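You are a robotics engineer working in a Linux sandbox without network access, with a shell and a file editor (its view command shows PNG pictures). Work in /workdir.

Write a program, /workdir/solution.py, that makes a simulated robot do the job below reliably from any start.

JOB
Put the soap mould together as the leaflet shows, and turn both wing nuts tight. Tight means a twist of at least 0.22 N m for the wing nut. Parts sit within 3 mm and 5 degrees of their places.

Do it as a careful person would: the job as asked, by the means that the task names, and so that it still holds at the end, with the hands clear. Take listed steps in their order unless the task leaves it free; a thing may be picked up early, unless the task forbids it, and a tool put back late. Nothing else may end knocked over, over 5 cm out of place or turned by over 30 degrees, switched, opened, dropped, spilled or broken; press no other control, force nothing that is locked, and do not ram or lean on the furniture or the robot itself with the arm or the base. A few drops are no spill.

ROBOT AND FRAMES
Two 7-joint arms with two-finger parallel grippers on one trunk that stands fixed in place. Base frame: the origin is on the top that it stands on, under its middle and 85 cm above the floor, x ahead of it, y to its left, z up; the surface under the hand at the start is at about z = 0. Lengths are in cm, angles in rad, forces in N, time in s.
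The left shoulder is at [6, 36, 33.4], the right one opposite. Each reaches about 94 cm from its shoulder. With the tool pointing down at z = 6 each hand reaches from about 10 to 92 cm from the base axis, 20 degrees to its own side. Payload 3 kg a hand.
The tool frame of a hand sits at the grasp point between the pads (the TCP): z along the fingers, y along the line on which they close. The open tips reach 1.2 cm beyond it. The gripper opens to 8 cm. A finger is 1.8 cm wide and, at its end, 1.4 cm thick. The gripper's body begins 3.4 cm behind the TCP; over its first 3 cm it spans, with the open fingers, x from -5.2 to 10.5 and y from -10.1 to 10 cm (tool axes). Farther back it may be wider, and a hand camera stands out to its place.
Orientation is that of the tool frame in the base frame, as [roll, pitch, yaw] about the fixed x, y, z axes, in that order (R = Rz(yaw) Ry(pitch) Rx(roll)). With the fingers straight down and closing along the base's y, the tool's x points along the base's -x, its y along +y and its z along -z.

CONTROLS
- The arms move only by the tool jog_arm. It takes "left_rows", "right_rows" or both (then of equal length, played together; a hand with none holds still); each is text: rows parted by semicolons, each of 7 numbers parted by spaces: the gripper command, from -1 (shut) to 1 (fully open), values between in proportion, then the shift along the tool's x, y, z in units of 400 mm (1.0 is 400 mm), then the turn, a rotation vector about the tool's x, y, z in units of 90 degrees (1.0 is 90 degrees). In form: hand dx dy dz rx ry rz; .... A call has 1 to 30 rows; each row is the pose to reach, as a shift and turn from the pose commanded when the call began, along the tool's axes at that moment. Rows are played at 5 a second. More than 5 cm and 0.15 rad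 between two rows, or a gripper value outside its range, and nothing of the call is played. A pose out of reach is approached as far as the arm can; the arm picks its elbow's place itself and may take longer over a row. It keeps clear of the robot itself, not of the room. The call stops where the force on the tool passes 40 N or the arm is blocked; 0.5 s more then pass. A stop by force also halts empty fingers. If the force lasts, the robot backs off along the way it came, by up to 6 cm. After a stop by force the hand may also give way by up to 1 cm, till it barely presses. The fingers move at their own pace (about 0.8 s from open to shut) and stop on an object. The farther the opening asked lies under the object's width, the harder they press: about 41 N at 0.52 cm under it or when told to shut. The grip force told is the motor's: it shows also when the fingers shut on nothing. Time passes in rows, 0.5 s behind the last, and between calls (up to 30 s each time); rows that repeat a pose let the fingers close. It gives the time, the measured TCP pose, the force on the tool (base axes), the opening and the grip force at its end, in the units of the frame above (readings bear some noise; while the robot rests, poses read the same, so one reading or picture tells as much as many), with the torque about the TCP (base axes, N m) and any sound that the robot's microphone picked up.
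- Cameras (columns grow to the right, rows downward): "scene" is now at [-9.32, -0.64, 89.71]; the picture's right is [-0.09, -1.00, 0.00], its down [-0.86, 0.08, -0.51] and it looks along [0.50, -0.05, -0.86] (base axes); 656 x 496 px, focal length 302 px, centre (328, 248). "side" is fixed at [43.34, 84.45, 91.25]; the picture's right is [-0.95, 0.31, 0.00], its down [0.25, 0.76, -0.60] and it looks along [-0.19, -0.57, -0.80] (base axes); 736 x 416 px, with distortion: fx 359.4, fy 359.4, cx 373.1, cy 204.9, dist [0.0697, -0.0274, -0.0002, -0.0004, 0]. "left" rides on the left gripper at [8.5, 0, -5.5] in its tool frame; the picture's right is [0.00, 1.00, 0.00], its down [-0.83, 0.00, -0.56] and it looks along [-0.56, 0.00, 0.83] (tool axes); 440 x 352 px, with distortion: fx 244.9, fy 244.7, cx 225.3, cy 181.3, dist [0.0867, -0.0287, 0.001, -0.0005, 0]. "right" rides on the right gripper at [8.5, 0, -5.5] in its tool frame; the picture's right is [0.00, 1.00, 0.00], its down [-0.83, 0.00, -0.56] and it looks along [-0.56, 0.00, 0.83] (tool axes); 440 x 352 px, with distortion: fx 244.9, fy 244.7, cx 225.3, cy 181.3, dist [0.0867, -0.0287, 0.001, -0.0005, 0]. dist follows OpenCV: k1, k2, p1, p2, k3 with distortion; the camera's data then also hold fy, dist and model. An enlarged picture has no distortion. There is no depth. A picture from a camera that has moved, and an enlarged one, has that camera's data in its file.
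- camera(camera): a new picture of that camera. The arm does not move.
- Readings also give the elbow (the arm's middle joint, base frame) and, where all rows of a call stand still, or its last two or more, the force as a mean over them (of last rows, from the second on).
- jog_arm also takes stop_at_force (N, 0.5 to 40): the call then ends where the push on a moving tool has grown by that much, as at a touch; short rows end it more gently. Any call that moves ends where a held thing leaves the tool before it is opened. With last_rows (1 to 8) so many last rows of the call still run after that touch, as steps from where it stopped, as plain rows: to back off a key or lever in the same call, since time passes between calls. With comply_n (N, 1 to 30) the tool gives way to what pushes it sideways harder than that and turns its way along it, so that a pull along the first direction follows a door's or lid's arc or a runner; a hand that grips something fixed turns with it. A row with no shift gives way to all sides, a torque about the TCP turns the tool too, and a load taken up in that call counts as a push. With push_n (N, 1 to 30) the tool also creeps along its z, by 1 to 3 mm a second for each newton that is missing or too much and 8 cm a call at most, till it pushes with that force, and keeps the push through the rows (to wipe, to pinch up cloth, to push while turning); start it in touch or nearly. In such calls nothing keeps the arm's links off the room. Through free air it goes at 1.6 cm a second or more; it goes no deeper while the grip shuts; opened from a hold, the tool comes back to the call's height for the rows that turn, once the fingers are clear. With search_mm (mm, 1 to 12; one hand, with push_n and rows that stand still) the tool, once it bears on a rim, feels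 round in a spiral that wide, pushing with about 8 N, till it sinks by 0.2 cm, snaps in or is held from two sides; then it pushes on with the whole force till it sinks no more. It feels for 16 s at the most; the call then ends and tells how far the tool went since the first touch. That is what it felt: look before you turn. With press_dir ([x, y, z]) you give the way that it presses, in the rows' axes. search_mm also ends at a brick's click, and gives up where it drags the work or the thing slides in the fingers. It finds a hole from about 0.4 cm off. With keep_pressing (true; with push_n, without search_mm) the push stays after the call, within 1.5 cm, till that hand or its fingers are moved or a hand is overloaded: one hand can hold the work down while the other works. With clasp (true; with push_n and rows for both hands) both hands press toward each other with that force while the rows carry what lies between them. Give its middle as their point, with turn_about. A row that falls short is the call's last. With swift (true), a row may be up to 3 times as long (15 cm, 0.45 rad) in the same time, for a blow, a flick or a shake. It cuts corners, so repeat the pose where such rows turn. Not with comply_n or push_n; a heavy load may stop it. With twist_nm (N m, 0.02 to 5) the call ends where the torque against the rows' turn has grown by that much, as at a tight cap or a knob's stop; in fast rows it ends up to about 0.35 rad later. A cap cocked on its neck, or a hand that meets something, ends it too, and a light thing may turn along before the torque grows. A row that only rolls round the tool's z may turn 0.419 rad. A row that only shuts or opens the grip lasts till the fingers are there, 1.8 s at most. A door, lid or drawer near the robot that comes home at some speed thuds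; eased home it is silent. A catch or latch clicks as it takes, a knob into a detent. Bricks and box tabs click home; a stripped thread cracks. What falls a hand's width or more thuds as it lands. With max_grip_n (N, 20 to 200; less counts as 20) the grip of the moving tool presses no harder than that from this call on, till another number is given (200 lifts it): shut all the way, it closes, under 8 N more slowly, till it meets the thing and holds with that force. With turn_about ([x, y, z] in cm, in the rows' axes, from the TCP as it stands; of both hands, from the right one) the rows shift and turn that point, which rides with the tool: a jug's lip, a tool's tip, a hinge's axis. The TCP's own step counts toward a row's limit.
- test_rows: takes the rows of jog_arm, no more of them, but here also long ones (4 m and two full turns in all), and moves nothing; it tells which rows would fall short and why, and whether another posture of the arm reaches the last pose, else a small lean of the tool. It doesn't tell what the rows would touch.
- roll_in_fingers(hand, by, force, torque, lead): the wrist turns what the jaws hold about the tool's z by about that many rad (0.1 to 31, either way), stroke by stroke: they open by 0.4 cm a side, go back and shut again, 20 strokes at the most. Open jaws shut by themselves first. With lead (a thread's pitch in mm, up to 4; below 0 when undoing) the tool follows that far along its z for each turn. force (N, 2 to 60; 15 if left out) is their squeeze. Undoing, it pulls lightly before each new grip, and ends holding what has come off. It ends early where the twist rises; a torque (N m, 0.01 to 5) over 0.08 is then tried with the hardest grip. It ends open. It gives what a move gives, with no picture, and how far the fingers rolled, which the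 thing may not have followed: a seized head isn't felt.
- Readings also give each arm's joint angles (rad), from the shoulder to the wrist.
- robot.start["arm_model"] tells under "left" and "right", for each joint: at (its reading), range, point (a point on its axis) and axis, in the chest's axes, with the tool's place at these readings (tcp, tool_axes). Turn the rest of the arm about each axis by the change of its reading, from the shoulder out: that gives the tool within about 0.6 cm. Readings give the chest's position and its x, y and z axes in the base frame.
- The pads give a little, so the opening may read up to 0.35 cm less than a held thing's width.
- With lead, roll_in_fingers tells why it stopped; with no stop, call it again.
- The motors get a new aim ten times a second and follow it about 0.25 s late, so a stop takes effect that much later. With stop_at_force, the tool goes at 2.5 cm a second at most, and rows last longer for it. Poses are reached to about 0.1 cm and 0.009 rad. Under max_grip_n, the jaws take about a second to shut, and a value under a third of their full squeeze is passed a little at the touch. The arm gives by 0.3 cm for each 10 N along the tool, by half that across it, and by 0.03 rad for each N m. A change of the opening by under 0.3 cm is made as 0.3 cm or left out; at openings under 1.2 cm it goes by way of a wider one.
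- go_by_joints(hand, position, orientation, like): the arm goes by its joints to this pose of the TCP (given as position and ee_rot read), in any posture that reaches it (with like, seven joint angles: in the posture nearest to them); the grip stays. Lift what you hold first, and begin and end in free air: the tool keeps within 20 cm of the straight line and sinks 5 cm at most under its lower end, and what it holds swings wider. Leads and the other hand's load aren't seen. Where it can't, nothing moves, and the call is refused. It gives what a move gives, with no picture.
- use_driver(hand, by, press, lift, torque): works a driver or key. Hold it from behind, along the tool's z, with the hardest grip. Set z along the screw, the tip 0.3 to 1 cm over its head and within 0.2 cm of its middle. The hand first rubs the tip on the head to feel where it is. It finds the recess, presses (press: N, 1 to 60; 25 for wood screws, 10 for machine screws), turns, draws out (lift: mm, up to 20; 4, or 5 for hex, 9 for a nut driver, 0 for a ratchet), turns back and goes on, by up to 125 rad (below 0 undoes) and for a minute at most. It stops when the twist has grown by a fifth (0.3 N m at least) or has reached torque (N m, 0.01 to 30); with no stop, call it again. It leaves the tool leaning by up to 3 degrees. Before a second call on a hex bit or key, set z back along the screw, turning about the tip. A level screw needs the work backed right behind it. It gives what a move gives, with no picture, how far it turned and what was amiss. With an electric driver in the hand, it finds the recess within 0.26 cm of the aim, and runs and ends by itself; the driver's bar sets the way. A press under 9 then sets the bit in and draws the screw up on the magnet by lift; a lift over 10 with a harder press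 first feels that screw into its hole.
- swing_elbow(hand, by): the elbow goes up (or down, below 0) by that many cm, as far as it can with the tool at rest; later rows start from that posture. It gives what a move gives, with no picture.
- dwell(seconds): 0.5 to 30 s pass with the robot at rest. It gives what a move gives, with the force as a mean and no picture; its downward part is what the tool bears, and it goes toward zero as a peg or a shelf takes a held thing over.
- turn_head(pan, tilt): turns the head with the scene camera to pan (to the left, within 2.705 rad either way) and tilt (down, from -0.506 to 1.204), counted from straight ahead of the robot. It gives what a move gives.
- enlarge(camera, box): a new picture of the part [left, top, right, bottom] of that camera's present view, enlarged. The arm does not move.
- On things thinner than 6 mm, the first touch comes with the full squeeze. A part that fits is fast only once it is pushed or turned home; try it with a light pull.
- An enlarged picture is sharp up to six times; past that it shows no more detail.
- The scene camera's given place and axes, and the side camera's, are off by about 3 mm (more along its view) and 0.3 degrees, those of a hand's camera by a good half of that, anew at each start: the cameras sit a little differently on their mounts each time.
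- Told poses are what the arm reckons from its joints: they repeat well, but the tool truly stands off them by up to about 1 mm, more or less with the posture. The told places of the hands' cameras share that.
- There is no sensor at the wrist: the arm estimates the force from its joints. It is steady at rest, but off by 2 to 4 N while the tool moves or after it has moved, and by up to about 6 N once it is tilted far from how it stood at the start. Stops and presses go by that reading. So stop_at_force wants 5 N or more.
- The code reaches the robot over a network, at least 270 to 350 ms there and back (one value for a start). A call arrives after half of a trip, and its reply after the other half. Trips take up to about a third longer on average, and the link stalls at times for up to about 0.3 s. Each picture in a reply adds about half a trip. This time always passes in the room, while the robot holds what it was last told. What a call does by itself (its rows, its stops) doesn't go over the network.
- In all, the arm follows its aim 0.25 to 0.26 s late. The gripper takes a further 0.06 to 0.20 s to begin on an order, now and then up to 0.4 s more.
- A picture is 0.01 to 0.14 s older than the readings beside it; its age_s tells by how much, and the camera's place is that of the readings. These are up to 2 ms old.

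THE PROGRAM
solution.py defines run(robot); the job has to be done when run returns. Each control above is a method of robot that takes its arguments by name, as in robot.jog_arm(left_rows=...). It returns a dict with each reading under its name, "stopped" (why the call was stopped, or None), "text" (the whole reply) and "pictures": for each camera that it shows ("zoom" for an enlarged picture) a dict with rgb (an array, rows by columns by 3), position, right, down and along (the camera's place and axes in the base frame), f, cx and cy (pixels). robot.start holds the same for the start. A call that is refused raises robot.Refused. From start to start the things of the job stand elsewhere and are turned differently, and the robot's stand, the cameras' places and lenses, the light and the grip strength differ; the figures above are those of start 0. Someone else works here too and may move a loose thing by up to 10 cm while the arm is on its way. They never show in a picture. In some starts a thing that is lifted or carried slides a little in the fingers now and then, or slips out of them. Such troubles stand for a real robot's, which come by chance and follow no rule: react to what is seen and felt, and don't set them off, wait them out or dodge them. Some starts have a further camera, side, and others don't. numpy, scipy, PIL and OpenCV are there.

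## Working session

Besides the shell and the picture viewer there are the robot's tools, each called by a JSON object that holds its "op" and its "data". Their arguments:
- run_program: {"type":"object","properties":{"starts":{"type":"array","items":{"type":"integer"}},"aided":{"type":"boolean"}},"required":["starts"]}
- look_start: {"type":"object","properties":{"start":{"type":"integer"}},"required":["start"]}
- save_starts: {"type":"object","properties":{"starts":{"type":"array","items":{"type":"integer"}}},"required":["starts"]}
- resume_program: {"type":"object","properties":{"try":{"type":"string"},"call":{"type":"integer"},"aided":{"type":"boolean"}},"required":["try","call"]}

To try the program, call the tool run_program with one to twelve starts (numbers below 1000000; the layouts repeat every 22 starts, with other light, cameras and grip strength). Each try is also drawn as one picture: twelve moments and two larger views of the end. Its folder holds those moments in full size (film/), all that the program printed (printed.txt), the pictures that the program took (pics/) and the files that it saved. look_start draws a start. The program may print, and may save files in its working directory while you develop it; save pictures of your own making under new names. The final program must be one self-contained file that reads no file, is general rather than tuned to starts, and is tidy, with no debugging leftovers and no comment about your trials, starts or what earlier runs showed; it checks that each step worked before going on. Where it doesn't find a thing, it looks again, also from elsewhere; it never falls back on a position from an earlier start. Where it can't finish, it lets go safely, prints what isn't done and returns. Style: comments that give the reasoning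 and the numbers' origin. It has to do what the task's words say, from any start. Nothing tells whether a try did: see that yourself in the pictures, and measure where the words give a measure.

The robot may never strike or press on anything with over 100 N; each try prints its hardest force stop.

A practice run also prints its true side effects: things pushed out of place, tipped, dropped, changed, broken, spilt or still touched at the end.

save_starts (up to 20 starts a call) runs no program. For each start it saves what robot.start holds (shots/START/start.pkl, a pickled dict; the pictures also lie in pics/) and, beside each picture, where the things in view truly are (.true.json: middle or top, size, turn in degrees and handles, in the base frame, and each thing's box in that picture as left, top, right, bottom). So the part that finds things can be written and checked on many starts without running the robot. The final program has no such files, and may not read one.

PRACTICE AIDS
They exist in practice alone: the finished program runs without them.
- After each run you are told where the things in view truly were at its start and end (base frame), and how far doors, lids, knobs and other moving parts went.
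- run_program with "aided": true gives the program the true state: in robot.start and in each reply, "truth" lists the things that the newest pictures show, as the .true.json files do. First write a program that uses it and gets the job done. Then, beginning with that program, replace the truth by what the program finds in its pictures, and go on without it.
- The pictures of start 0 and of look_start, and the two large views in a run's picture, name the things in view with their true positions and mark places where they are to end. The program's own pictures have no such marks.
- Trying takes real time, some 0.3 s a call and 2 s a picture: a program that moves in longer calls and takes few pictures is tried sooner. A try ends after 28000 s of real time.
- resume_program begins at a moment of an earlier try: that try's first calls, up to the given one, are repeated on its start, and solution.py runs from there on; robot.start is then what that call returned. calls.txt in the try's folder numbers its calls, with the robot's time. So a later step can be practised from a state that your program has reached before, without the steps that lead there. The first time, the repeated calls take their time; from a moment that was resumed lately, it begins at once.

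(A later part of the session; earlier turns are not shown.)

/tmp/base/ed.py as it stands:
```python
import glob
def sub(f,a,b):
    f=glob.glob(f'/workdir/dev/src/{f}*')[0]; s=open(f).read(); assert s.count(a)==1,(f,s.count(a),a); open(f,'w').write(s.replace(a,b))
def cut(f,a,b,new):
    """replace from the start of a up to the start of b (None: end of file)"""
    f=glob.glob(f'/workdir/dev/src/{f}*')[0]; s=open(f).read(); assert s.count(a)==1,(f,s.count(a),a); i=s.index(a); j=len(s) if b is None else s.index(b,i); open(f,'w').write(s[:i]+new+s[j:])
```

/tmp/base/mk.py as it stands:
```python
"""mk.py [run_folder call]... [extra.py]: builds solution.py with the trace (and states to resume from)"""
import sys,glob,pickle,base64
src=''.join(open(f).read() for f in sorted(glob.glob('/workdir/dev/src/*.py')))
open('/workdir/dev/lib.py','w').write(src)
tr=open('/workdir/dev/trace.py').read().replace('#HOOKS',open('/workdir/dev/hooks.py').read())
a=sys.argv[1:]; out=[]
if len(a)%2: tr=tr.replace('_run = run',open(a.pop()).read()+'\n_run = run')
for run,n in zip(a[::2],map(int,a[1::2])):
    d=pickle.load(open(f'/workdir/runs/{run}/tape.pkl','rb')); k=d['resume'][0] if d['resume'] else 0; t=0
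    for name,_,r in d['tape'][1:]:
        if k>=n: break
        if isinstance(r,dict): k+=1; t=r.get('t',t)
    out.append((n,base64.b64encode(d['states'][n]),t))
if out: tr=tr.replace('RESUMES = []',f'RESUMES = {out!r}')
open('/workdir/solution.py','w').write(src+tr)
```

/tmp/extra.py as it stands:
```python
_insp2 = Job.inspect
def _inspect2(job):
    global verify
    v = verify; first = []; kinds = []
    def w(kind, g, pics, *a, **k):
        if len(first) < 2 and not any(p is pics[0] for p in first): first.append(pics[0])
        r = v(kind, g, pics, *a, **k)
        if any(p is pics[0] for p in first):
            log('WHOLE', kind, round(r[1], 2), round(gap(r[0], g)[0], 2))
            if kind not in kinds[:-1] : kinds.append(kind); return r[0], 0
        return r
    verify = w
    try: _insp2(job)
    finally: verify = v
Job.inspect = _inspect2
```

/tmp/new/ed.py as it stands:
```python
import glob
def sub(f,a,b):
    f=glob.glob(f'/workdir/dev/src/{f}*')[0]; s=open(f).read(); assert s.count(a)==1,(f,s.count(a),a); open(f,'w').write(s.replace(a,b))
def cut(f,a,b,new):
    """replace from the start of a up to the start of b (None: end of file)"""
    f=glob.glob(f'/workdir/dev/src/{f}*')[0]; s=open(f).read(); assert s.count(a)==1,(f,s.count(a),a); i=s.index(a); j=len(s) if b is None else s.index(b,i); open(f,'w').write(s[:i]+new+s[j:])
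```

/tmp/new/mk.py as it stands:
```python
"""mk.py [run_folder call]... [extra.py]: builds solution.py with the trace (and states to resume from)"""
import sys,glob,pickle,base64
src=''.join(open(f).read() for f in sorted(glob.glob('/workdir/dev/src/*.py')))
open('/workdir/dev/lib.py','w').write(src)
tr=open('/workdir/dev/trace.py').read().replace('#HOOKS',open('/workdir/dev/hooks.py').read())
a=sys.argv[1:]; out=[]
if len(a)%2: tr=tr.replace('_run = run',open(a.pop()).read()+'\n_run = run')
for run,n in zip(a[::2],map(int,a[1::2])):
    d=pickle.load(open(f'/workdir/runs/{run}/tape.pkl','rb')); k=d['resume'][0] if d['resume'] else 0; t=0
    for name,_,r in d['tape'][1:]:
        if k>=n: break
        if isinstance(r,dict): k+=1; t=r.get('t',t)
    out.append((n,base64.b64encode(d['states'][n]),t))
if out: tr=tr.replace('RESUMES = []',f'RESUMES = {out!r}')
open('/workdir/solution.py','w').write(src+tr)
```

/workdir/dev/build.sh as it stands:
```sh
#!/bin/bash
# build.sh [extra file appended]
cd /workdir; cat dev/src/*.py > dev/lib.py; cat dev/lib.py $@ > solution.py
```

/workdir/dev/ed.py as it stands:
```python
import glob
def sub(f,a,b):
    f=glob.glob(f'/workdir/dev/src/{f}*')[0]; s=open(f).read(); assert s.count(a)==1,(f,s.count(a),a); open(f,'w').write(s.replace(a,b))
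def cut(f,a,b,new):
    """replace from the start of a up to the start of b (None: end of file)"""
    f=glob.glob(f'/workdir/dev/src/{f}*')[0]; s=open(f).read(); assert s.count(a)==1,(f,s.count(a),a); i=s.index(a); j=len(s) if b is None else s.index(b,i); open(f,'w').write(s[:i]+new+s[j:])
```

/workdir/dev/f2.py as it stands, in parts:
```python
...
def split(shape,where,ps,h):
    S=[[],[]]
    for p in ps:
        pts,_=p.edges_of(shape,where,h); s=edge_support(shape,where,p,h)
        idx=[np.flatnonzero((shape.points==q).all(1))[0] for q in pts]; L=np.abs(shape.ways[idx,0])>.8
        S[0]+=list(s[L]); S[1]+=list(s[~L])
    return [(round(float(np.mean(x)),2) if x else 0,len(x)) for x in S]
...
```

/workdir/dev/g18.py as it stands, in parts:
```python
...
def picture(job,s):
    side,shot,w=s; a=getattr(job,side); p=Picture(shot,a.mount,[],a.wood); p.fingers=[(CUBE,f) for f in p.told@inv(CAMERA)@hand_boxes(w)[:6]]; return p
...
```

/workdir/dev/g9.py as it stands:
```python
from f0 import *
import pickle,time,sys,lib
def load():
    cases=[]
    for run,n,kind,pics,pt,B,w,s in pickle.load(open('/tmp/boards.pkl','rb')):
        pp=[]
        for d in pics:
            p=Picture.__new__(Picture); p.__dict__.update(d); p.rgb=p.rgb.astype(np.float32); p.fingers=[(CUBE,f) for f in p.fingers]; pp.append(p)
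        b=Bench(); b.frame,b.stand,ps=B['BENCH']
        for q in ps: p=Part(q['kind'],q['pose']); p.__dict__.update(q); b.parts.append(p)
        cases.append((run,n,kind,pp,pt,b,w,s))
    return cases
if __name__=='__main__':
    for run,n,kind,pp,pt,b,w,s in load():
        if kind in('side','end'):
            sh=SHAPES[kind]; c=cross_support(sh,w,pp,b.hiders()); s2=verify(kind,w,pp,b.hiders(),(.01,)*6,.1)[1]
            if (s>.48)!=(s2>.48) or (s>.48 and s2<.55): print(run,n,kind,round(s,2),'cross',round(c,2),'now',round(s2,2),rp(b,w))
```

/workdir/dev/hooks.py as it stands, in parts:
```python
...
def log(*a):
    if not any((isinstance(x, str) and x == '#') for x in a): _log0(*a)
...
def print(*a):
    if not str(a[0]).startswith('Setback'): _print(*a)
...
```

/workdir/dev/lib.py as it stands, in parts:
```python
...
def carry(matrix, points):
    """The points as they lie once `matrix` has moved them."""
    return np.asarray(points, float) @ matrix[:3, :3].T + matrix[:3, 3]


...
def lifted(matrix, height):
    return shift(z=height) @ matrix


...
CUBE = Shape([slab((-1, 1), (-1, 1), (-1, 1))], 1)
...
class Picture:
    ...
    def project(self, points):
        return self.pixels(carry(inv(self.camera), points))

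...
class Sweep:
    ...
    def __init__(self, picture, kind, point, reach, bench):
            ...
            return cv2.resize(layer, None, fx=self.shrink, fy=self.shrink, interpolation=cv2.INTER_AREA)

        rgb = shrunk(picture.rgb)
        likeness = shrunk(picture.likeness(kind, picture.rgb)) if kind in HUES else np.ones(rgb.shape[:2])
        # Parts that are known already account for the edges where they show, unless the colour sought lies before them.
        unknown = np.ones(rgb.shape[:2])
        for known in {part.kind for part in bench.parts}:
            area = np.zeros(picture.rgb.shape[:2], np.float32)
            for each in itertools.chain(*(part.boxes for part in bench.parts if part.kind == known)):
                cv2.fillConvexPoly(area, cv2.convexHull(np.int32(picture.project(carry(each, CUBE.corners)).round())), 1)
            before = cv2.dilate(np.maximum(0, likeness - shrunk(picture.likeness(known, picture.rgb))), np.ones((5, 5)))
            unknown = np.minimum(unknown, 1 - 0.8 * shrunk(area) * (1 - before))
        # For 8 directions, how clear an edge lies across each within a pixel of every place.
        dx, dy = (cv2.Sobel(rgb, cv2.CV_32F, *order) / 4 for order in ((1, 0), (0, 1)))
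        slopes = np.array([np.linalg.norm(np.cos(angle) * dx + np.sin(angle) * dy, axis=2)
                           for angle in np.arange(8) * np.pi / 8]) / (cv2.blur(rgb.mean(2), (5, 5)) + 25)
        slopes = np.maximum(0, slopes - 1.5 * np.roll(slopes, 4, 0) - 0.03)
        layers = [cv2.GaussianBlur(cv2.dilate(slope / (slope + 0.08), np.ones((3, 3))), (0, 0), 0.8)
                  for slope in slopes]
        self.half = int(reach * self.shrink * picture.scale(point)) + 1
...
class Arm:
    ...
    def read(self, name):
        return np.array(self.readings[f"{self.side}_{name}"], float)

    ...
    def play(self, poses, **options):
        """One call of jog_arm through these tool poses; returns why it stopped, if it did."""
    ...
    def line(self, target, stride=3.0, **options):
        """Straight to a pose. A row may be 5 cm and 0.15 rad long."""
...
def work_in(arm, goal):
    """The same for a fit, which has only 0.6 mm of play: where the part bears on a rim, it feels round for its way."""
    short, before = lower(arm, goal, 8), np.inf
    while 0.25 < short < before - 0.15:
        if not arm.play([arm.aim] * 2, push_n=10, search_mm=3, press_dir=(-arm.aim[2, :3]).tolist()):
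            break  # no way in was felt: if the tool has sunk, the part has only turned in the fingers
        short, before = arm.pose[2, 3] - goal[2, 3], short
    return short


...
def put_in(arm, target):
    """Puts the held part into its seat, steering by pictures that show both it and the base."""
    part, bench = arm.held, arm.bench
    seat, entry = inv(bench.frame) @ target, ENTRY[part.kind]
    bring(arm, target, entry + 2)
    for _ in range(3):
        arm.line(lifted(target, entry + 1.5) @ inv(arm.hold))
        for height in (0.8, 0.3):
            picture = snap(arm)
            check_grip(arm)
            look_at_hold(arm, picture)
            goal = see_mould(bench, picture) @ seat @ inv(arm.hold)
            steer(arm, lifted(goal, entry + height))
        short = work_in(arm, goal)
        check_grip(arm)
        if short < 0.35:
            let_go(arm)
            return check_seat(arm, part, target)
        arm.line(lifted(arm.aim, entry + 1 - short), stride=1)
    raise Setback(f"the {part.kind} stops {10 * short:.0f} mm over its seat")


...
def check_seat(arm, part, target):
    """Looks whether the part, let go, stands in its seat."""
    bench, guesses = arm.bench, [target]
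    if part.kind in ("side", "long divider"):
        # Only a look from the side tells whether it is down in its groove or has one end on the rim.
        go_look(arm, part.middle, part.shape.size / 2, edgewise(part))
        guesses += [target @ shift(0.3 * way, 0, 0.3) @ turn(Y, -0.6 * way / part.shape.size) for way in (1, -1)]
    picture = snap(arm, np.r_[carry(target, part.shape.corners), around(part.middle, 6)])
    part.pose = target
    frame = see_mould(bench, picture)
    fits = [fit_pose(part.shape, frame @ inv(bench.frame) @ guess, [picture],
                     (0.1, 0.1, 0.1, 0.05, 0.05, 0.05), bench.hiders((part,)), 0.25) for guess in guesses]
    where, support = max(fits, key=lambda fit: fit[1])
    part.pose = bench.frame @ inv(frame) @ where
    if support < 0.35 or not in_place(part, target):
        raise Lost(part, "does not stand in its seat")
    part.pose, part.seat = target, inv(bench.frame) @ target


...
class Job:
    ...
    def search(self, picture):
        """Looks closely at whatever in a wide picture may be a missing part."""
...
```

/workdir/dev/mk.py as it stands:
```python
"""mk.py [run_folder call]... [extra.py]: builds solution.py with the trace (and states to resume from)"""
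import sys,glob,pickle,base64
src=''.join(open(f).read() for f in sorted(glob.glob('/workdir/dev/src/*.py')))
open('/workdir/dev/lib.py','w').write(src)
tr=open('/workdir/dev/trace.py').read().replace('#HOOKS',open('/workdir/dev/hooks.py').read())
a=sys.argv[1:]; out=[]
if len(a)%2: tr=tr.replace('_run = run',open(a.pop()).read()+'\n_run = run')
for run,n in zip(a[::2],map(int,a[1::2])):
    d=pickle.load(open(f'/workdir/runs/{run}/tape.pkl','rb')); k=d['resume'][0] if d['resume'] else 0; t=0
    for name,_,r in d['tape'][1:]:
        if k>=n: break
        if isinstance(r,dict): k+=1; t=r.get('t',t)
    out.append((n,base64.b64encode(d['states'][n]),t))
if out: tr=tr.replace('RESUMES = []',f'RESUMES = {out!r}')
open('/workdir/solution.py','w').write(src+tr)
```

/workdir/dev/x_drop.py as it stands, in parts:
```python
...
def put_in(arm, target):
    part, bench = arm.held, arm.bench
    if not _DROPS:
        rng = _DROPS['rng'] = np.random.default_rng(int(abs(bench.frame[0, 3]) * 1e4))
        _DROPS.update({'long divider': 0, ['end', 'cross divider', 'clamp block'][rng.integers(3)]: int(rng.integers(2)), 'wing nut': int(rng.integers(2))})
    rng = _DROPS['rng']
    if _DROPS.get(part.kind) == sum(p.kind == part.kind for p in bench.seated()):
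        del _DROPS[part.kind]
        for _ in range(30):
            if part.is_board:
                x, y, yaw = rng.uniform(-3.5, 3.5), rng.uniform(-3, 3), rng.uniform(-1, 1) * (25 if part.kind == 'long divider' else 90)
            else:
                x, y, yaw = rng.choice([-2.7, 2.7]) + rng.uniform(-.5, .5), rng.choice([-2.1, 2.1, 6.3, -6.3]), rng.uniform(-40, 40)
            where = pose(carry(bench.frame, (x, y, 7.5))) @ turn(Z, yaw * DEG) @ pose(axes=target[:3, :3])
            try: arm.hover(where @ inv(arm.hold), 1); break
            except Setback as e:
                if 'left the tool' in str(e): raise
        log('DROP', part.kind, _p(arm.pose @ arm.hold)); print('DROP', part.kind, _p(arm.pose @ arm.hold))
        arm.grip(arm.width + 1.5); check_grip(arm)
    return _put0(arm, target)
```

```bash
cd /workdir; (time dev/py dev/g20.py nuts) 2>&1 | tail -12
```

```text
old   +++++++++++++++++++++++++++++++++++++++++++++++++++++++++++++++++++++++++++++++++++++++++++++++++++++++++++++++++++++++++++++++++++++++++++++++++++++++++++++++++++++++++++++++++++++++++++++++++++++++++++++++++++X {'+': 211, 'X': 1} 209
new   +++++++++++++++++++++++++++++++++++++++++++++++++++++++++++++++++++++++++++++++++++++++++++++++++++++++++++++++++++++++++++++++++++++++++++++++++++++++++++++++++++++++++++++++++++++++++++++++++++++++++++++++++++X {'+': 211, 'X': 1} 225

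real	7m17.010s
user	7m8.960s
sys	0m8.182s
```

```bash
cd /workdir; P="." W=200 dev/lg 064_start230 262 292 | grep -v "fit_pose" | cut -c1-200 | head -70
```

```text
 262 461.8 . jog l [ 27.79 -30.29 14.5 ] F [ 1.5 0.5 -2.8] M [ 0.03 0.18 -0.08] w 0.32 
 262 461.8 put_in [-0. 4.25 2.7 ] r[0. 0. 0.]
 263 464.8 . go_ l [29.27 2.49 17.46] F [ 0.4 -3.5 -2.5] M [ 0.38 -0.12 -0.05] w 0.32 
 264 466.2 . go_ l [29.26 2.44 13.48] F [ 1.2 -0.6 -0.1] M [ 0.12 -0.03 -0.06] w 0.32 
 265 466.2 look_at_hold -> [ 0.11 0.1 -0.05 -0.19 0.61 -0.48] 0.0s
 266 467.9 . jog l [29.05 2.28 12.87] F [2. 0.3 1.6] M [ 0.04 -0.04 0.01] w 0.32 
 267 467.9 look_at_hold -> [ 0.13 0.08 -0.05 -0.3 0.29 -0.26] 0.0s
 268 470.1 . jog l [29.08 2.35 12.36] F [1.1 0.1 1.8] M [-0.11 -0.34 0.06] w 0.32 
 269 470.1 look_at_hold -> [ 0.13 0.1 -0.06 -0.4 0.09 -0.05] 0.0s
 270 471.9 . jog l [29.02 2.36 11.77] F [ 0.2 -1.5 1.9] M [ 0.02 -0.38 0.03] w 0.32 
 271 474.7 . jog l [29.11 2.31 8.97] F [ 0.1 -0.3 -0.1] M [ 0.04 -0.32 0.1 ] w 0.35 {'stop_at_force': 8} stopped in row 10 (left hand): TOUCH; the 
 271 474.7 lower -> 1.88 0.0s
 272 480.9 . jog l [29.26 2.54 9. ] F [ 0.8 -0.6 0. ] M [-0.01 -0.05 -0.04] w 0.35 {'push_n': 10, 'search_mm': 3, 'press_dir': [-0.0, -0.01, 1.0]} stopped in row 2 (left hand): it sank and bears again
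 273 482.8 . jog l [29.18 2.57 12.46] F [ 1. -1.2 -3.1] M [ 0.15 0.06 -0.11] w 0.35 
 274 484.0 . jog l [29.1 2.37 12.95] F [ 1.2 -1.1 -2.8] M [ 0.04 -0.04 -0.05] w 0.35 
 275 484.0 look_at_hold -> [ 0.13 0.11 -0.04 -0.38 0.61 -0.12] 0.0s
 276 485.9 . jog l [29.02 2.38 12.17] F [ 0.8 -0.1 0. ] M [ 0.06 -0.09 0.12] w 0.35 
 277 485.9 look_at_hold -> [ 0.12 0.11 -0.04 -0.33 0.65 -0.09] 0.0s
 278 487.9 . jog l [29.14 2.5 11.62] F [ 0.9 -2.7 0.7] M [0.24 0.07 0.09] w 0.35 
 279 490.6 . jog l [29.12 2.37 8.92] F [ 0.2 -0.4 0.3] M [ 0.18 -0.09 0.01] w 0.35 {'stop_at_force': 8} stopped in row 9 (left hand): TOUCH; the c 
 279 490.6 lower -> 1.98 0.0s
 280 507.8 . jog l [28.95 2.43 8.86] F [-1. -4.9 7.2] M [ 0.16 -0.06 -0.1 ] w 0.35 {'push_n': 10, 'search_mm': 3, 'press_dir': [0.01, -0.0, 1.0]} 
 281 509.6 . jog l [28.92 2.6 11.98] F [ 0. -2. -0.5] M [ 0.18 -0.13 -0.2 ] w 0.35 
 282 510.8 . jog l [29.06 2.53 12.59] F [ 0.8 -1.7 -2.9] M [ 0.19 0.04 -0.28] w 0.35 
 283 510.8 look_at_hold -> [ 0.13 0.1 -0.04 -0.37 0.52 0.04] 0.0s
 284 512.7 . jog l [29.03 2.43 12.17] F [ 1.7 -0.3 -1.2] M [ 0.06 0.23 -0.13] w 0.35 
 285 512.7 look_at_hold -> [ 0.56 0.11 0.12 -0.33 -1.62 -0.17] 0.0s
 286 514.7 . jog l [28.78 2.53 11.72] F [ 1. -0.5 -0.4] M [ 0.04 0.05 -0.07] w 0.35 
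 287 517.4 . jog l [28.79 2.44 8.91] F [ 1.5 -1.2 0. ] M [ 0.2 0.11 -0.06] w 0.35 {'stop_at_force': 8} stopped in row 10 (left hand): TOUCH; the 
 287 517.4 lower -> 1.81 0.0s
 288 532.7 . jog l [27.88 2.37 7.72] F [-0.6 -1.6 1. ] M [ 0.28 -0.02 0.08] w 0.35 {'push_n': 10, 'search_mm': 3, 'press_dir': [-0.02, 0.0, 1.0]} stopped in row 2 (left hand): it sank and bears again,
 289 545.6 . jog l [27.12 2.35 6.71] F [ 0.6 -1.9 -1.1] M [0.25 0.08 0.01] w 0.35 {'push_n': 10, 'search_mm': 3, 'press_dir': [-0.0, -0.01, 1.0]} stopped in row 2 (left hand): it sank and bears again,
 290 547.0 . jog l [27.12 2.35 6.71] F [ 1.2 -1.7 -1.3] M [0.27 0.06 0.03] w 1.25 
 291 548.6 . jog l [27.11 2.37 11.74] F [ 1.6 -0.9 -0.8] M [0.04 0.05 0.01] w 1.25 
 291 548.6 check_seat 
 292 548.6 check_seat -> ok 0.2s
 292 548.6 fit_next STATE cross divider [ 0. -4.25 2.7 ]
```

```bash
cd /workdir; cat dev/trace.py; cat dev/hooks.py; cat dev/tp.py
```

```text
# ---------------- dev only ----------------
import pickle as _pk, time as _tm, traceback as _tb, base64 as _b64
np.set_printoptions(suppress=True, precision=2, linewidth=200)
_LOG = []; _TAPE = []; _STATES = {}; _N = [0]; _D = [0]; _TRUTH = [None]; _T = [0]; _JOB = [None]
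RESUMES = []
def log(*a):
    _LOG.append(f"{_N[0]:4d} {_T[0]:6.1f} " + "  " * _D[0] + " ".join(str(x) for x in a))
class _Rec:
    def __init__(s, r): s._r = r; s.start = r.start; s.Refused = r.Refused
    def __getattr__(s, name):
        def call(**k):
            try: rep = getattr(s._r, name)(**k)
            except s.Refused as e:
                log('REFUSED', name, e); _TAPE.append((name, k, str(e))); raise
            _N[0] += 1; _T[0] = rep.get('t', _T[0])
            if rep.get('truth'): _TRUTH[0] = rep['truth']
            c = dict(rep)
            if c.get('pictures'): c['pictures'] = {n: dict(p, rgb=cv2.imencode('.png', np.ascontiguousarray(p['rgb']))[1]) for n, p in c['pictures'].items()}
            _TAPE.append((name, k, c))
            if name not in ('enlarge', 'camera', 'test_rows'):
                side = k.get('hand') or ('left' if 'left_rows' in k else 'right')
                o = {a: (np.round(b, 2).tolist() if not isinstance(b, str) else b) for a, b in k.items() if a not in ('left_rows', 'right_rows', 'hand', 'position', 'orientation', 'like')}
                extra = [l for l in rep['text'].split('\n') if any(w in l.lower() for w in ('sound', 'microphone', 'felt', 'sank', 'search'))]
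                log('.', name[:3], side[0], np.array(rep[side + '_position']), 'F', np.array(rep[side + '_wrist_force']), 'M', np.array(rep[side + '_torque']), 'w', rep[side + '_gripper_width'], o or '', (rep['stopped'] or '')[:90].replace('the force on the tool changed by as much as was asked','TOUCH'), extra or '')
            return rep
        return call
def _p(T):
    J = _JOB[0]
    if J is not None and J.bench.frame is not None: T = inv(J.bench.frame) @ T
    return f"{T[:3,3]} r{Rotation.from_matrix(T[:3,:3]).as_euler('xyz',degrees=True).round(1)}"
def _wrap(name, before=None, after=None, owner=None):
    f = getattr(owner, name) if owner else globals()[name]
    def g(*a, **k):
        if before: log(name, before(*a, **k))
        _D[0] += bool(before); t0 = _tm.process_time()
        try: r = f(*a, **k)
        finally: _D[0] -= bool(before)
        if after: log(name, '->', after(r, *a, **k), f'{_tm.process_time()-t0:.1f}s')
        return r
    setattr(owner, name, g) if owner else globals().__setitem__(name, g)
def _tl(T): return round(np.arctan2(T[2, 0], -T[2, 2]) / DEG)
def _plan(p, *a, **k):
    if p is None: return 'NONE'
    return f"{p.arm.side} {p.part.kind} c{p.cost:.1f} at{p.grasp.tool[:3,3]} w{p.grasp.width:.2f} tilt {_tl(p.part.pose@p.grasp.tool)}->{_tl(p.target@p.grasp.tool)} from {_p(p.part.pose)} to {_p(p.target)}"
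def _state(job):
    return _pk.dumps(dict(frame=job.bench.frame, parts=[{k: v for k, v in p.__dict__.items() if k != 'shape'} for p in job.bench.parts],
        arms={a.side: dict(mount=a.mount, wood=a.wood, aim=a.aim, opening=a.opening) for a in job.arms}))
def _restore(job, s):
    s = _pk.loads(s); job.bench.frame = s['frame']; job.bench.parts = []
    for d in s['parts']:
        p = Part(d['kind'], d['pose']); p.__dict__.update(d); job.bench.parts.append(p)
    for a in job.arms: a.__dict__.update(s['arms'][a.side])
def _mark(job, *a):
    if not any(arm.held for arm in job.arms): _STATES[_N[0]] = _state(job)
    return 'STATE ' + ' '.join(x if isinstance(x, str) else getattr(x, 'kind', None) or str(x[:3, 3]) for x in a)
_FITS = []; _PICS = {}; _KEEP = []; _SEATS = {}
def _conv(x):
    if isinstance(x, Picture):
        if not hasattr(x, 'no'): x.no = len(_PICS); _PICS[x.no] = cv2.imencode('.jpg', x.rgb.round().astype(np.uint8), [cv2.IMWRITE_JPEG_QUALITY, 98, cv2.IMWRITE_JPEG_SAMPLING_FACTOR, cv2.IMWRITE_JPEG_SAMPLING_FACTOR_444])[1]
        return dict(PIC=x.no, v={k: (v if k != 'fingers' else [f for _, f in v]) for k, v in x.__dict__.items() if k != 'rgb'})
    if isinstance(x, Shape):
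        return dict(SHAPE=([n for n in SHAPES if SHAPES[n] is x] + [n for n, v in globals().items() if v is x] + [_SEATS.get(id(x))])[0])
    if isinstance(x, Bench): return dict(BENCH=(x.frame, x.stand, [{k: v for k, v in p.__dict__.items() if k != 'shape'} for p in x.parts]))
    if isinstance(x, (list, tuple)): return [_conv(y) for y in x]
    return x
def _record(name):
    f = globals()[name]
    def g(*a, **k):
        c = _conv(a) if not _Q[0] else None
        r = f(*a, **k)
        if c is not None: _FITS.append((_N[0], name, c, {n: _conv(v) for n, v in k.items()}, _conv(r), _TRUTH[0]))
        return r
    globals()[name] = g
_assembly = assembly
def assembly(seats):
    s = _assembly(seats); _SEATS[id(s)] = seats; return s
#HOOKS
_run = run
def run(robot):
    _TAPE.append(('start', {}, robot.start))
    init = Job.__init__; RESUME = min(RESUMES, key=lambda r: abs(r[2] - robot.start.get('t', 0))) if RESUMES and robot.start.get('t', 1) > 0.5 else None
    if robot.start.get('t', 0) > 0.5:
        robot.start['pictures'] = {c: robot.camera(camera=c)['pictures'][c] for c in ('left', 'right')}
    if RESUME:
        RESUME = (RESUME[0] + 2,) + RESUME[1:]
    def _init(job, r):
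        init(job, r); _JOB[0] = job
        if RESUME:
            _N[0] = RESUME[0]; _restore(job, _b64.b64decode(RESUME[1])); job.survey = lambda: None
    Job.__init__ = _init
    try: _run(_Rec(robot))
    except Exception: log(_tb.format_exc()); print(_tb.format_exc()[-600:])
    finally:
        open('log.txt', 'w').write('\n'.join(_LOG) + '\n')
        _pk.dump(dict(tape=_TAPE, states=_STATES, fits=_FITS, pics=_PICS, resume=RESUME), open('tape.pkl', 'wb'))
        print('calls', _N[0], 't', _T[0], 'cpu', round(_tm.process_time()), 'MB', __import__('resource').getrusage(0).ru_maxrss // 1024)
_Q = [0]
def _quiet(name):
    f = globals()[name]
    def g(*a, **k):
        _Q[0] += 1
        try: return f(*a, **k)
        finally: _Q[0] -= 1
    globals()[name] = g
_quiet('recognise'); _quiet('verify'); _quiet('sightings')
for _n in ('sightings', 'verify', 'fit_pose'): _record(_n)
_wrap('recognise', lambda part, pics, b: f"{part.kind} {part.middle}", lambda r, *a: f"{r[1]:.2f} {_p(r[0])}")
_wrap('sightings', lambda kind, *a, **k: kind, lambda r, *a, **k: [(w[:3, 3].round(1).tolist(), round(float(s), 2)) for w, s in r[:5]])
_wrap('take', _plan)
for _n in ('put_in', 'set_down'): _wrap(_n, lambda arm, t: _p(t))
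_wrap('hand_over', lambda a, b: _plan(a) + ' => ' + _plan(b))
_wrap('check_seat', lambda *a: '', lambda r, arm, part, t: 'ok')
_wrap('tighten', lambda arms, nut: _mark(_JOB[0], nut))
_wrap('spin', None, lambda r, arm, angle, *a, **k: f"{angle/DEG:.0f}: roll {arm.roll/DEG:.0f} {str(r)[:70]}" if k or r else '#')
_wrap('calibrate', lambda arm, *a: arm.side, lambda r, arm, *a: f"{arm.bench.frame[:3,3]} {yaw_of(arm.bench.frame)/DEG:.2f} {step_of(arm.mount)*[1,1,1,57,57,57]}")
_wrap('put_back', lambda arm: '')
_wrap('lower', None, lambda r, *a, **k: f"{r:.2f}")
_wrap('look_at_hold', None, lambda r, arm, *a, **k: f"{step_of(arm.grasp.tool @ arm.hold)*[1,1,1,57,57,57]}")
_wrap('fit_pose', None, lambda r, shape, guess, *a, **k: f"{([n for n in SHAPES if SHAPES[n] is shape]+['MOULD'])[0]} {r[1]:.2f} {_p(r[0])} moved {step_of(inv(guess)@r[0])*[1,1,1,57,57,57]}" if not _Q[0] else '#')
_wrap('fit_next', _mark, None, Job)
_wrap('recover', lambda j, s: f"SETBACK {s}", None, Job)
_log0 = log
def log(*a):
    if not any((isinstance(x, str) and x == '#') for x in a): _log0(*a)
_wrap('route', None, lambda r, *a, **k: '#' if r else f'NONE {k}', Arm)
_insp = Job.inspect
def _inspect(job):
    global verify
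    v = verify; out = []
    def w(kind, g, *a, **k):
        r = v(kind, g, *a, **k); out.append(f"{kind[:5]} {r[1]:.2f}/{gap(r[0], g)[0]:.2f}"); return r
    verify = w
    try: _insp(job)
    finally: verify = v; log('INSPECT', ' '.join(out))
Job.inspect = _inspect
_wrap('drag', _plan)
for _n in ('plan_detour', 'plan_drag', 'plan_rescue'): _wrap(_n, None, lambda r, *a: 'NONE' if r is None else f'c{r.cost:.1f}')
_print = print
def print(*a):
    if not str(a[0]).startswith('Setback'): _print(*a)
_wrap('plan_aside', lambda arms, part, seat: part.kind, lambda r, *a: 'NONE' if not r else ' => '.join(_plan(p) for p in r))
from ds import *
def tape(run):
    d=pickle.load(open(f'/workdir/runs/{run}/tape.pkl','rb'))
    for name,k,r in d['tape'][1:]:
        if isinstance(r,dict):
            for p in (r.get('pictures') or {}).values(): p['rgb']=cv2.imdecode(p['rgb'],1)
    return d
class Refused(Exception): pass
class End(BaseException): pass
class Replay:
    Refused=Refused
    def __init__(s,d): s.t=d['tape']; s.start=s.t[0][2]; s.i=0
    def __getattr__(s,name):
        def call(**k):
            s.i+=1
            if s.i>=len(s.t) or s.t[s.i][0]!=name: raise End(f'{s.i} {name} {k}')
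            r=s.t[s.i][2]
            if isinstance(r,str): raise Refused(r)
            return r
        return call
def job_at(run,call):
    """a Job with the state saved at that call and the readings of then"""
    d=tape(run); job=Job(Replay(d)); s=pickle.loads(d['states'][call]); n=d['resume'][0] if d['resume'] else 0
    for i,(name,k,r) in enumerate(d['tape'][1:]):
        if n>=call: break
        if isinstance(r,dict):
            n+=1; job.left.robot.i=i+1
            if name not in('enlarge','camera','test_rows'): job.left.readings.update(r)
    job.bench.frame=s['frame']
    for q in s['parts']:
        p=Part(q['kind'],q['pose']); p.__dict__.update(q); job.bench.parts.append(p)
    for a in job.arms: a.__dict__.update(s['arms'][a.side])
    return job
import os,lib
def fits(run):
    """[(call,name,args,kwargs,result,truth)] with today's classes"""
    d=pickle.load(open(f'/workdir/runs/{run}/tape.pkl','rb')); cache={}
    def back(x):
        if isinstance(x,dict):
            if 'PIC' in x:
                p=Picture.__new__(Picture); p.__dict__.update(x['v']); p.fingers=[(CUBE,f) for f in p.fingers]
                if x['PIC'] not in cache: cache[x['PIC']]=cv2.imdecode(d['pics'][x['PIC']],1).astype(np.float32)
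                p.rgb=cache[x['PIC']]; return p
            if 'SHAPE' in x: n=x['SHAPE']; return assembly(n) if isinstance(n,tuple) else SHAPES.get(n) or getattr(lib,n)
            if 'BENCH' in x:
                b=Bench(); b.frame,b.stand,ps=x['BENCH']
                for q in ps: p=Part(q['kind'],q['pose']); p.__dict__.update(q); b.parts.append(p)
                return b
        return [back(y) for y in x] if isinstance(x,list) else x
    class F:
        def __init__(s,f): s.n,s.name,s.f,s.truth=f[0],f[1],f,f[5]
        a=property(lambda s: back(s.f[2])); k=property(lambda s:{n:back(v) for n,v in s.f[3].items()}); r=property(lambda s: back(s.f[4]))
    return [F(f) for f in d['fits']]
def overlay(p,items,k=1.5):
    k=k if p.size[0]<500 else k/2
    im=cv2.resize(bgr(p),None,fx=k,fy=k,interpolation=cv2.INTER_CUBIC)
    for j,(shape,where,h) in enumerate(items):
        pts,ac=p.edges_of(shape,where,h); s=edge_support(shape,where,p,h)
        for (u,v),g in zip((p.project(carry(where,pts))+.5)*k-.5,s):
            cv2.circle(im,(int(round(u*16)),int(round(v*16))),14,[(0,255,0),(255,255,0)][j%2] if g>.2 else (0,0,255),-1,cv2.LINE_AA,4)
    return im
```

```bash
cd /workdir; cat > /tmp/drift.py <<'E'
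import glob,re,numpy as np
out=[]
for f in sorted(glob.glob('/workdir/runs/*/log.txt')):
    L=open(f).read().split('\n'); pos=[]; kind=None
    for i,l in enumerate(L):
        m=re.search(r'\. jog [lr] \[([^\]]*)\]',l)
        if m: pos.append((np.array(m.group(1).split(),float),l))
        m=re.search(r'take (left|right) (\w+ ?\w*) c\d',l)
        if m: kind=m.group(2)
        if re.search(r'check_seat $',l):
            # walk back to the last lower
            j=len(pos)-1
            while j>=0 and 'stop_at_force' not in pos[j][1]: j-=1
            if j<1: continue
            a=pos[j-1][0]; b=pos[-3][0] if len(pos)-3>=j else pos[j][0]
            out.append((np.linalg.norm((a-b)[:2]),f.split('/')[-2],l.split()[0],kind,len(pos)-3-j))
out.sort(reverse=True); print(len(out))
for o in out[:14]: print(o)
E
python /tmp/drift.py
```

```text
1201
(np.float64(1.6697305171793442), '064_start230', '291', 'cross divider', 2)
(np.float64(1.1510864433221342), '031_start1', '665', 'wing nut', 2)
(np.float64(0.6395310782127795), '040_start133', '209', 'cross divider', 2)
(np.float64(0.550090901579007), '030_start20', '190', 'cross divider', 1)
(np.float64(0.5197114584074508), '043_start144', '234', 'cross divider', 1)
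(np.float64(0.5115662224971445), '037_start100', '135', 'end', 1)
(np.float64(0.46690470119715094), '037_start95', '110', 'long divider', 1)
(np.float64(0.4560701700396599), '034_start60', '193', 'cross divider', 1)
(np.float64(0.4016217125604631), '059_start209', '193', 'cross divider', 1)
(np.float64(0.37576588456111537), '036_start84', '232', 'cross divider', 1)
(np.float64(0.35902646142032413), '043_start149', '154', 'end', 1)
(np.float64(0.33970575502926326), '040_start133', '178', 'cross divider', 1)
(np.float64(0.32280024783137723), '027_start18', '224', 'clamp block', 1)
(np.float64(0.31890437438204006), '064_start229', '130', 'long divider', 1)
```

```bash
cd /workdir; grep -l -E "drag [lr]" runs/*/log.txt | while read f; do echo $f $(grep -E "drag [lr]" $f | awk '{print $1}' | tr '\n' ' '); done
```

```text
runs/031_start1/log.txt 340 350 362 456 472 497 515 527 539 563 579 591 615 632
runs/031_start12/log.txt 404
runs/031_start16/log.txt 264
runs/031_start17/log.txt 384 397 410
runs/031_start5/log.txt 325 342 469
runs/032_start13/log.txt 207 219 231 243 255 267 279 291 303 315
runs/032_start7/log.txt 348 360 372
runs/033_start23/log.txt 389
runs/033_start36/log.txt 380
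runs/033_start38/log.txt 436 454
runs/034_start45/log.txt 383
runs/034_start49/log.txt 401
runs/034_start60/log.txt 412 430 439 452
runs/034_start61/log.txt 401 413 426 451 464 477 489 501 567
runs/034_start82/log.txt 426
runs/036_start104/log.txt 432
runs/036_start86/log.txt 414
runs/037_start89/log.txt 318 697 727 752 777 802 827 852 877
runs/037_start93/log.txt 594
runs/038_start89/log.txt 544 570 595 626 651 682 707 732 767 792 817 847 872 897 922 947 972 997 1022 1047 1072 1097 1122 1147
runs/039_start104/log.txt 41 60 77
runs/039_start23/log.txt 47 65 73 133
runs/039_start61/log.txt 41 60 75 151 166 181 237
runs/039_start86/log.txt 45 67 106 122 139
runs/039_start89/log.txt 45 60 76 134
runs/039_start93/log.txt 41 52 68 106
runs/040_start111/log.txt 398 411
runs/040_start115/log.txt 405
runs/040_start126/log.txt 429
runs/040_start133/log.txt 393
runs/040_start45/log.txt 384
runs/040_start89/log.txt 385 398
runs/042_start137/log.txt 404 418
runs/043_start148/log.txt 428 449
runs/044_start155/log.txt 392 408 422
runs/062_start225/log.txt 63 77 91
```

```bash
cd /workdir; cat > /tmp/edit.py <<'E'
from ed import *
sub('70','''        if not arm.play([arm.aim] * 2, push_n=10, search_mm=3, press_dir=(-arm.aim[2, :3]).tolist()):
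            break  # no way in was felt: if the tool has sunk, the part has only turned in the fingers
''','''        sank = arm.play([arm.aim] * 2, push_n=10, search_mm=3, press_dir=(-arm.aim[2, :3]).tolist())
        if not sank or np.linalg.norm((arm.pose - goal)[:2, 3]) > 0.8:
            break  # no way in was felt near the seat: if the tool is lower, the part has only turned in the fingers
''')
sub('70','''        arm.line(lifted(arm.aim, entry + 1 - short), stride=1)
''','''        arm.line(lifted(arm.aim, entry + 1 + (goal - arm.pose)[2, 3]), stride=1)
''')
sub('70','''    if part.kind in ("side", "long divider"):
        # Only a look from the side tells whether it is down in its groove or has one end on the rim.
''','''    if part.is_board:
        # Only a look from the side tells whether it is all the way down or has one end raised.
''')
sub('35','''            for each in itertools.chain(*(part.boxes for part in bench.parts if part.kind == known)):
                cv2.fillConvexPoly(area, cv2.convexHull(np.int32(picture.project(carry(each, CUBE.corners)).round())), 1)
''','''            for each in itertools.chain(*(part.boxes for part in bench.parts if part.kind == known)):
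                corners = picture.project(carry(each, CUBE.corners))
                cv2.fillConvexPoly(area, cv2.convexHull(np.int32(corners.round())), 1)
''')
E
PYTHONPATH=dev:$PYTHONPATH python /tmp/edit.py; dev/build.sh; awk 'length>120{print FILENAME": "FNR": "length}' dev/src/*.py; P="STATE|drag [lr]|SETBACK|recognise ->" dev/lg 044_start155 370 440; P="STATE|drag [lr]|SETBACK|recognise ->" dev/lg 043_start148 410 460
```

```text
 392 742.0 fit_next STATE nut [ 0. -11.45 8.7 ]
 392 742.0 drag left nut c-4.7 at[-0.41 1.44 0.6 ] w2.00 tilt 0->0 from [ 6.64 -15.46 1.76] r[ 90. 16. -23.5] to [ 6.66 -21.46 1.76] r[ 90. 16. -23.5]
 403 773.8 recover SETBACK the nut got away from under the fingers
 408 781.4 recognise -> 0.70 [ 6.05 -16.59 1.61] r[ 89.3 -16.8 7.1] 0.9s
 408 781.4 fit_next STATE nut [ 0. -11.45 8.7 ]
 408 781.4 drag left nut c-5.2 at[0.41 1.44 0.6 ] w2.00 tilt 0->0 from [ 6.06 -16.6 1.76] r[ 90. -16. 6.9] to [ 6.08 -22.6 1.76] r[ 90. -16. 6.9]
 422 818.6 recognise -> 0.67 [ 5.25 -22.2 1.56] r[ 89.3 -16.3 30.3] 0.9s
 422 818.6 fit_next STATE nut [ 0. -11.45 8.7 ]
 422 818.6 drag left nut c-3.9 at[0.41 1.44 0.6 ] w2.00 tilt 0->0 from [ 5.26 -22.21 1.76] r[ 90. -16. 30.1] to [ 6.76 -24.8 1.76] r[ 90. -16. 30.1]
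 436 850.2 recognise -> 0.76 [ 5.03 -23.24 1.58] r[87.9 15. 88.5] 0.9s
 436 850.2 fit_next STATE nut [ 0. -11.45 8.7 ]
 428 790.4 fit_next STATE nut [ 0. -11.45 8.7 ]
 428 790.4 drag left nut c-10.0 at[0.04 1.6 0.97] w2.00 tilt 30->30 from [-18.37 -10.74 0.88] r[79.8 -0.9 82.3] to [-21.36 -15.93 0.88] r[79.8 -0.9 82.3]
 444 837.4 recover SETBACK the nut got away from under the fingers
 449 844.4 recognise -> 0.66 [-18.69 -13.81 1.05] r[ 91.6 -15.8 81.8] 1.1s
 449 844.4 fit_next STATE nut [ 0. -11.45 8.7 ]
 449 844.4 drag left nut c-8.2 at[0.42 1.46 0.61] w2.00 tilt -10->-10 from [-18.71 -13.81 0.89] r[ 90. -16. 82.2] to [-20.21 -16.41 0.89] r[ 90. -16. 82.2]
```

```bash
cd /workdir
cat > dev/x_drag.py <<'E'
_n_drag = [0]; _drag0 = drag; _resc0 = plan_rescue; _det0 = plan_detour
def drag(plan):
    _n_drag[0] += 1; return _drag0(plan)
def plan_rescue(*a): return _resc0(*a) if _n_drag[0] >= 3 else None
def plan_detour(*a): return _det0(*a) if _n_drag[0] >= 2 else None
E
python dev/mk.py 044_start155 392 043_start148 428 dev/x_drag.py; python -c "import ast;ast.parse(open('solution.py').read())"; sed -n '392,394p' runs/044_start155/calls.txt | cut -c1-150
```

```text
392 742.4 s enlarge
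393 752.5 s jog_arm
394 753.9 s go_by_joints
```

{"op": "resume_program", "data": {"try": "044_start155", "call": 392}}

```text
start 155: the program ran to its end; ended at 1153 s after 190 calls; force stops 1, the hardest at 40 N; side effects: none; picture: runs/065_start155/film.png
truly, at the start (base frame, cm): mould side middle [33.3, 23.8, 3.7], turned 0.0 degrees; mould side middle [33.3, 16.0, 3.7], turned 0.0 degrees; long divider middle [33.3, 19.9, 3.7], turned 0.0 degrees; mould end middle [25.0, -30.9, 3.1], turned -88.0 degrees; mould end middle [35.3, -22.0, 3.4], turned 0.0 degrees; cross divider middle [35.3, -24.9, 3.4], turned 0.0 degrees; cross divider middle [35.3, -27.6, 3.4], turned 0.0 degrees; cross divider middle [35.3, -30.3, 3.4], turned 0.0 degrees; clamp block middle [23.1, 8.2, 3.6], turned -90.0 degrees; clamp block middle [23.6, -9.2, 3.6], turned -35.0 degrees; wing nut middle [42.8, -17.9, 1.7], turned -23.0 degrees; wing nut middle [24.8, -16.6, 1.7], turned 2.0 degrees; sprayer pump handle middle [63.0, 2.0, 24.1], slid to 0.0 (shut 0.0, open 9.0); stain spray trigger middle [50.3, 15.3, 18.3], turned to -0.0 degrees (shut 0.0, open 18.0); sprayer vent button middle [66.4, 2.0, 19.0], slid to -0.0 (shut 0.0, open 0.4); sprayer trigger button middle [63.0, -3.8, 21.0], slid to -0.0 (shut 0.0, open 0.4)
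truly, at the end (base frame, cm): mould side middle [30.8, -1.9, 4.6], turned 90.0 degrees; mould side middle [42.4, -2.0, 4.6], turned -90.0 degrees; long divider middle [36.6, -1.9, 4.6], turned 90.0 degrees; mould end middle [36.6, -10.7, 4.9], turned 0.0 degrees; mould end middle [36.7, 6.9, 4.9], turned 180.0 degrees; cross divider middle [36.6, -1.9, 4.9], turned 0.0 degrees; cross divider middle [36.7, 2.3, 4.9], turned 0.0 degrees; cross divider middle [36.6, -6.2, 4.9], turned 180.0 degrees; clamp block middle [36.6, -12.7, 5.4], turned -90.0 degrees; clamp block middle [36.8, 8.9, 5.4], turned 89.0 degrees; wing nut middle [36.6, -13.3, 9.1], turned -156.0 degrees; wing nut middle [36.7, 9.5, 9.1], turned -110.0 degrees; water pitcher middle [28.6, 74.0, 8.5], turned -125.0 degrees; hand-crank washer lid middle [52.8, 100.0, 24.0], turned to -0.0 degrees (shut 0.0, open 100.0); detergent pump middle [64.0, 73.0, 22.9], slid to -0.0 (shut 0.0, open 1.3); softener pump middle [64.0, 59.0, 22.9], slid to -0.0 (shut 0.0, open 1.3)
truly, parts that move: sprayer pump handle slides from 0 (shut) to 90 (open) mm: 0 at the start, 0 to 0 on the way, 0 at the end; stain spray trigger turns from 0 (shut) to 18 (open) degrees: -0 at the start, -0 to -0 on the way, -0 at the end; sprayer vent button slides from 0 (shut) to 4 (open) mm: -0 at the start, -0 to -0 on the way, -0 at the end; sprayer trigger button slides from 0 (shut) to 4 (open) mm: -0 at the start, -0 to -0 on the way, -0 at the end; soap flaker crank turns from 0 (shut) to 360 (open) degrees: 0 at the start, 0 to 0 on the way, 0 at the end; flake drawer slides from 0 (shut) to 80 (open) mm: 0 at the start, 0 to 0 on the way, 0 at the end; hand-crank washer lid turns from 0 (shut) to 100 (open) degrees: -0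 at the start, -0 to -0 on the way, -0 at the end; detergent pump slides from 0 (shut) to 13 (open) mm: -0 at the start, -0 to -0 on the way, -0 at the end
The mould is together and both wing nuts are tight.
calls 581 t 1152.7 cpu 58 MB 212
```

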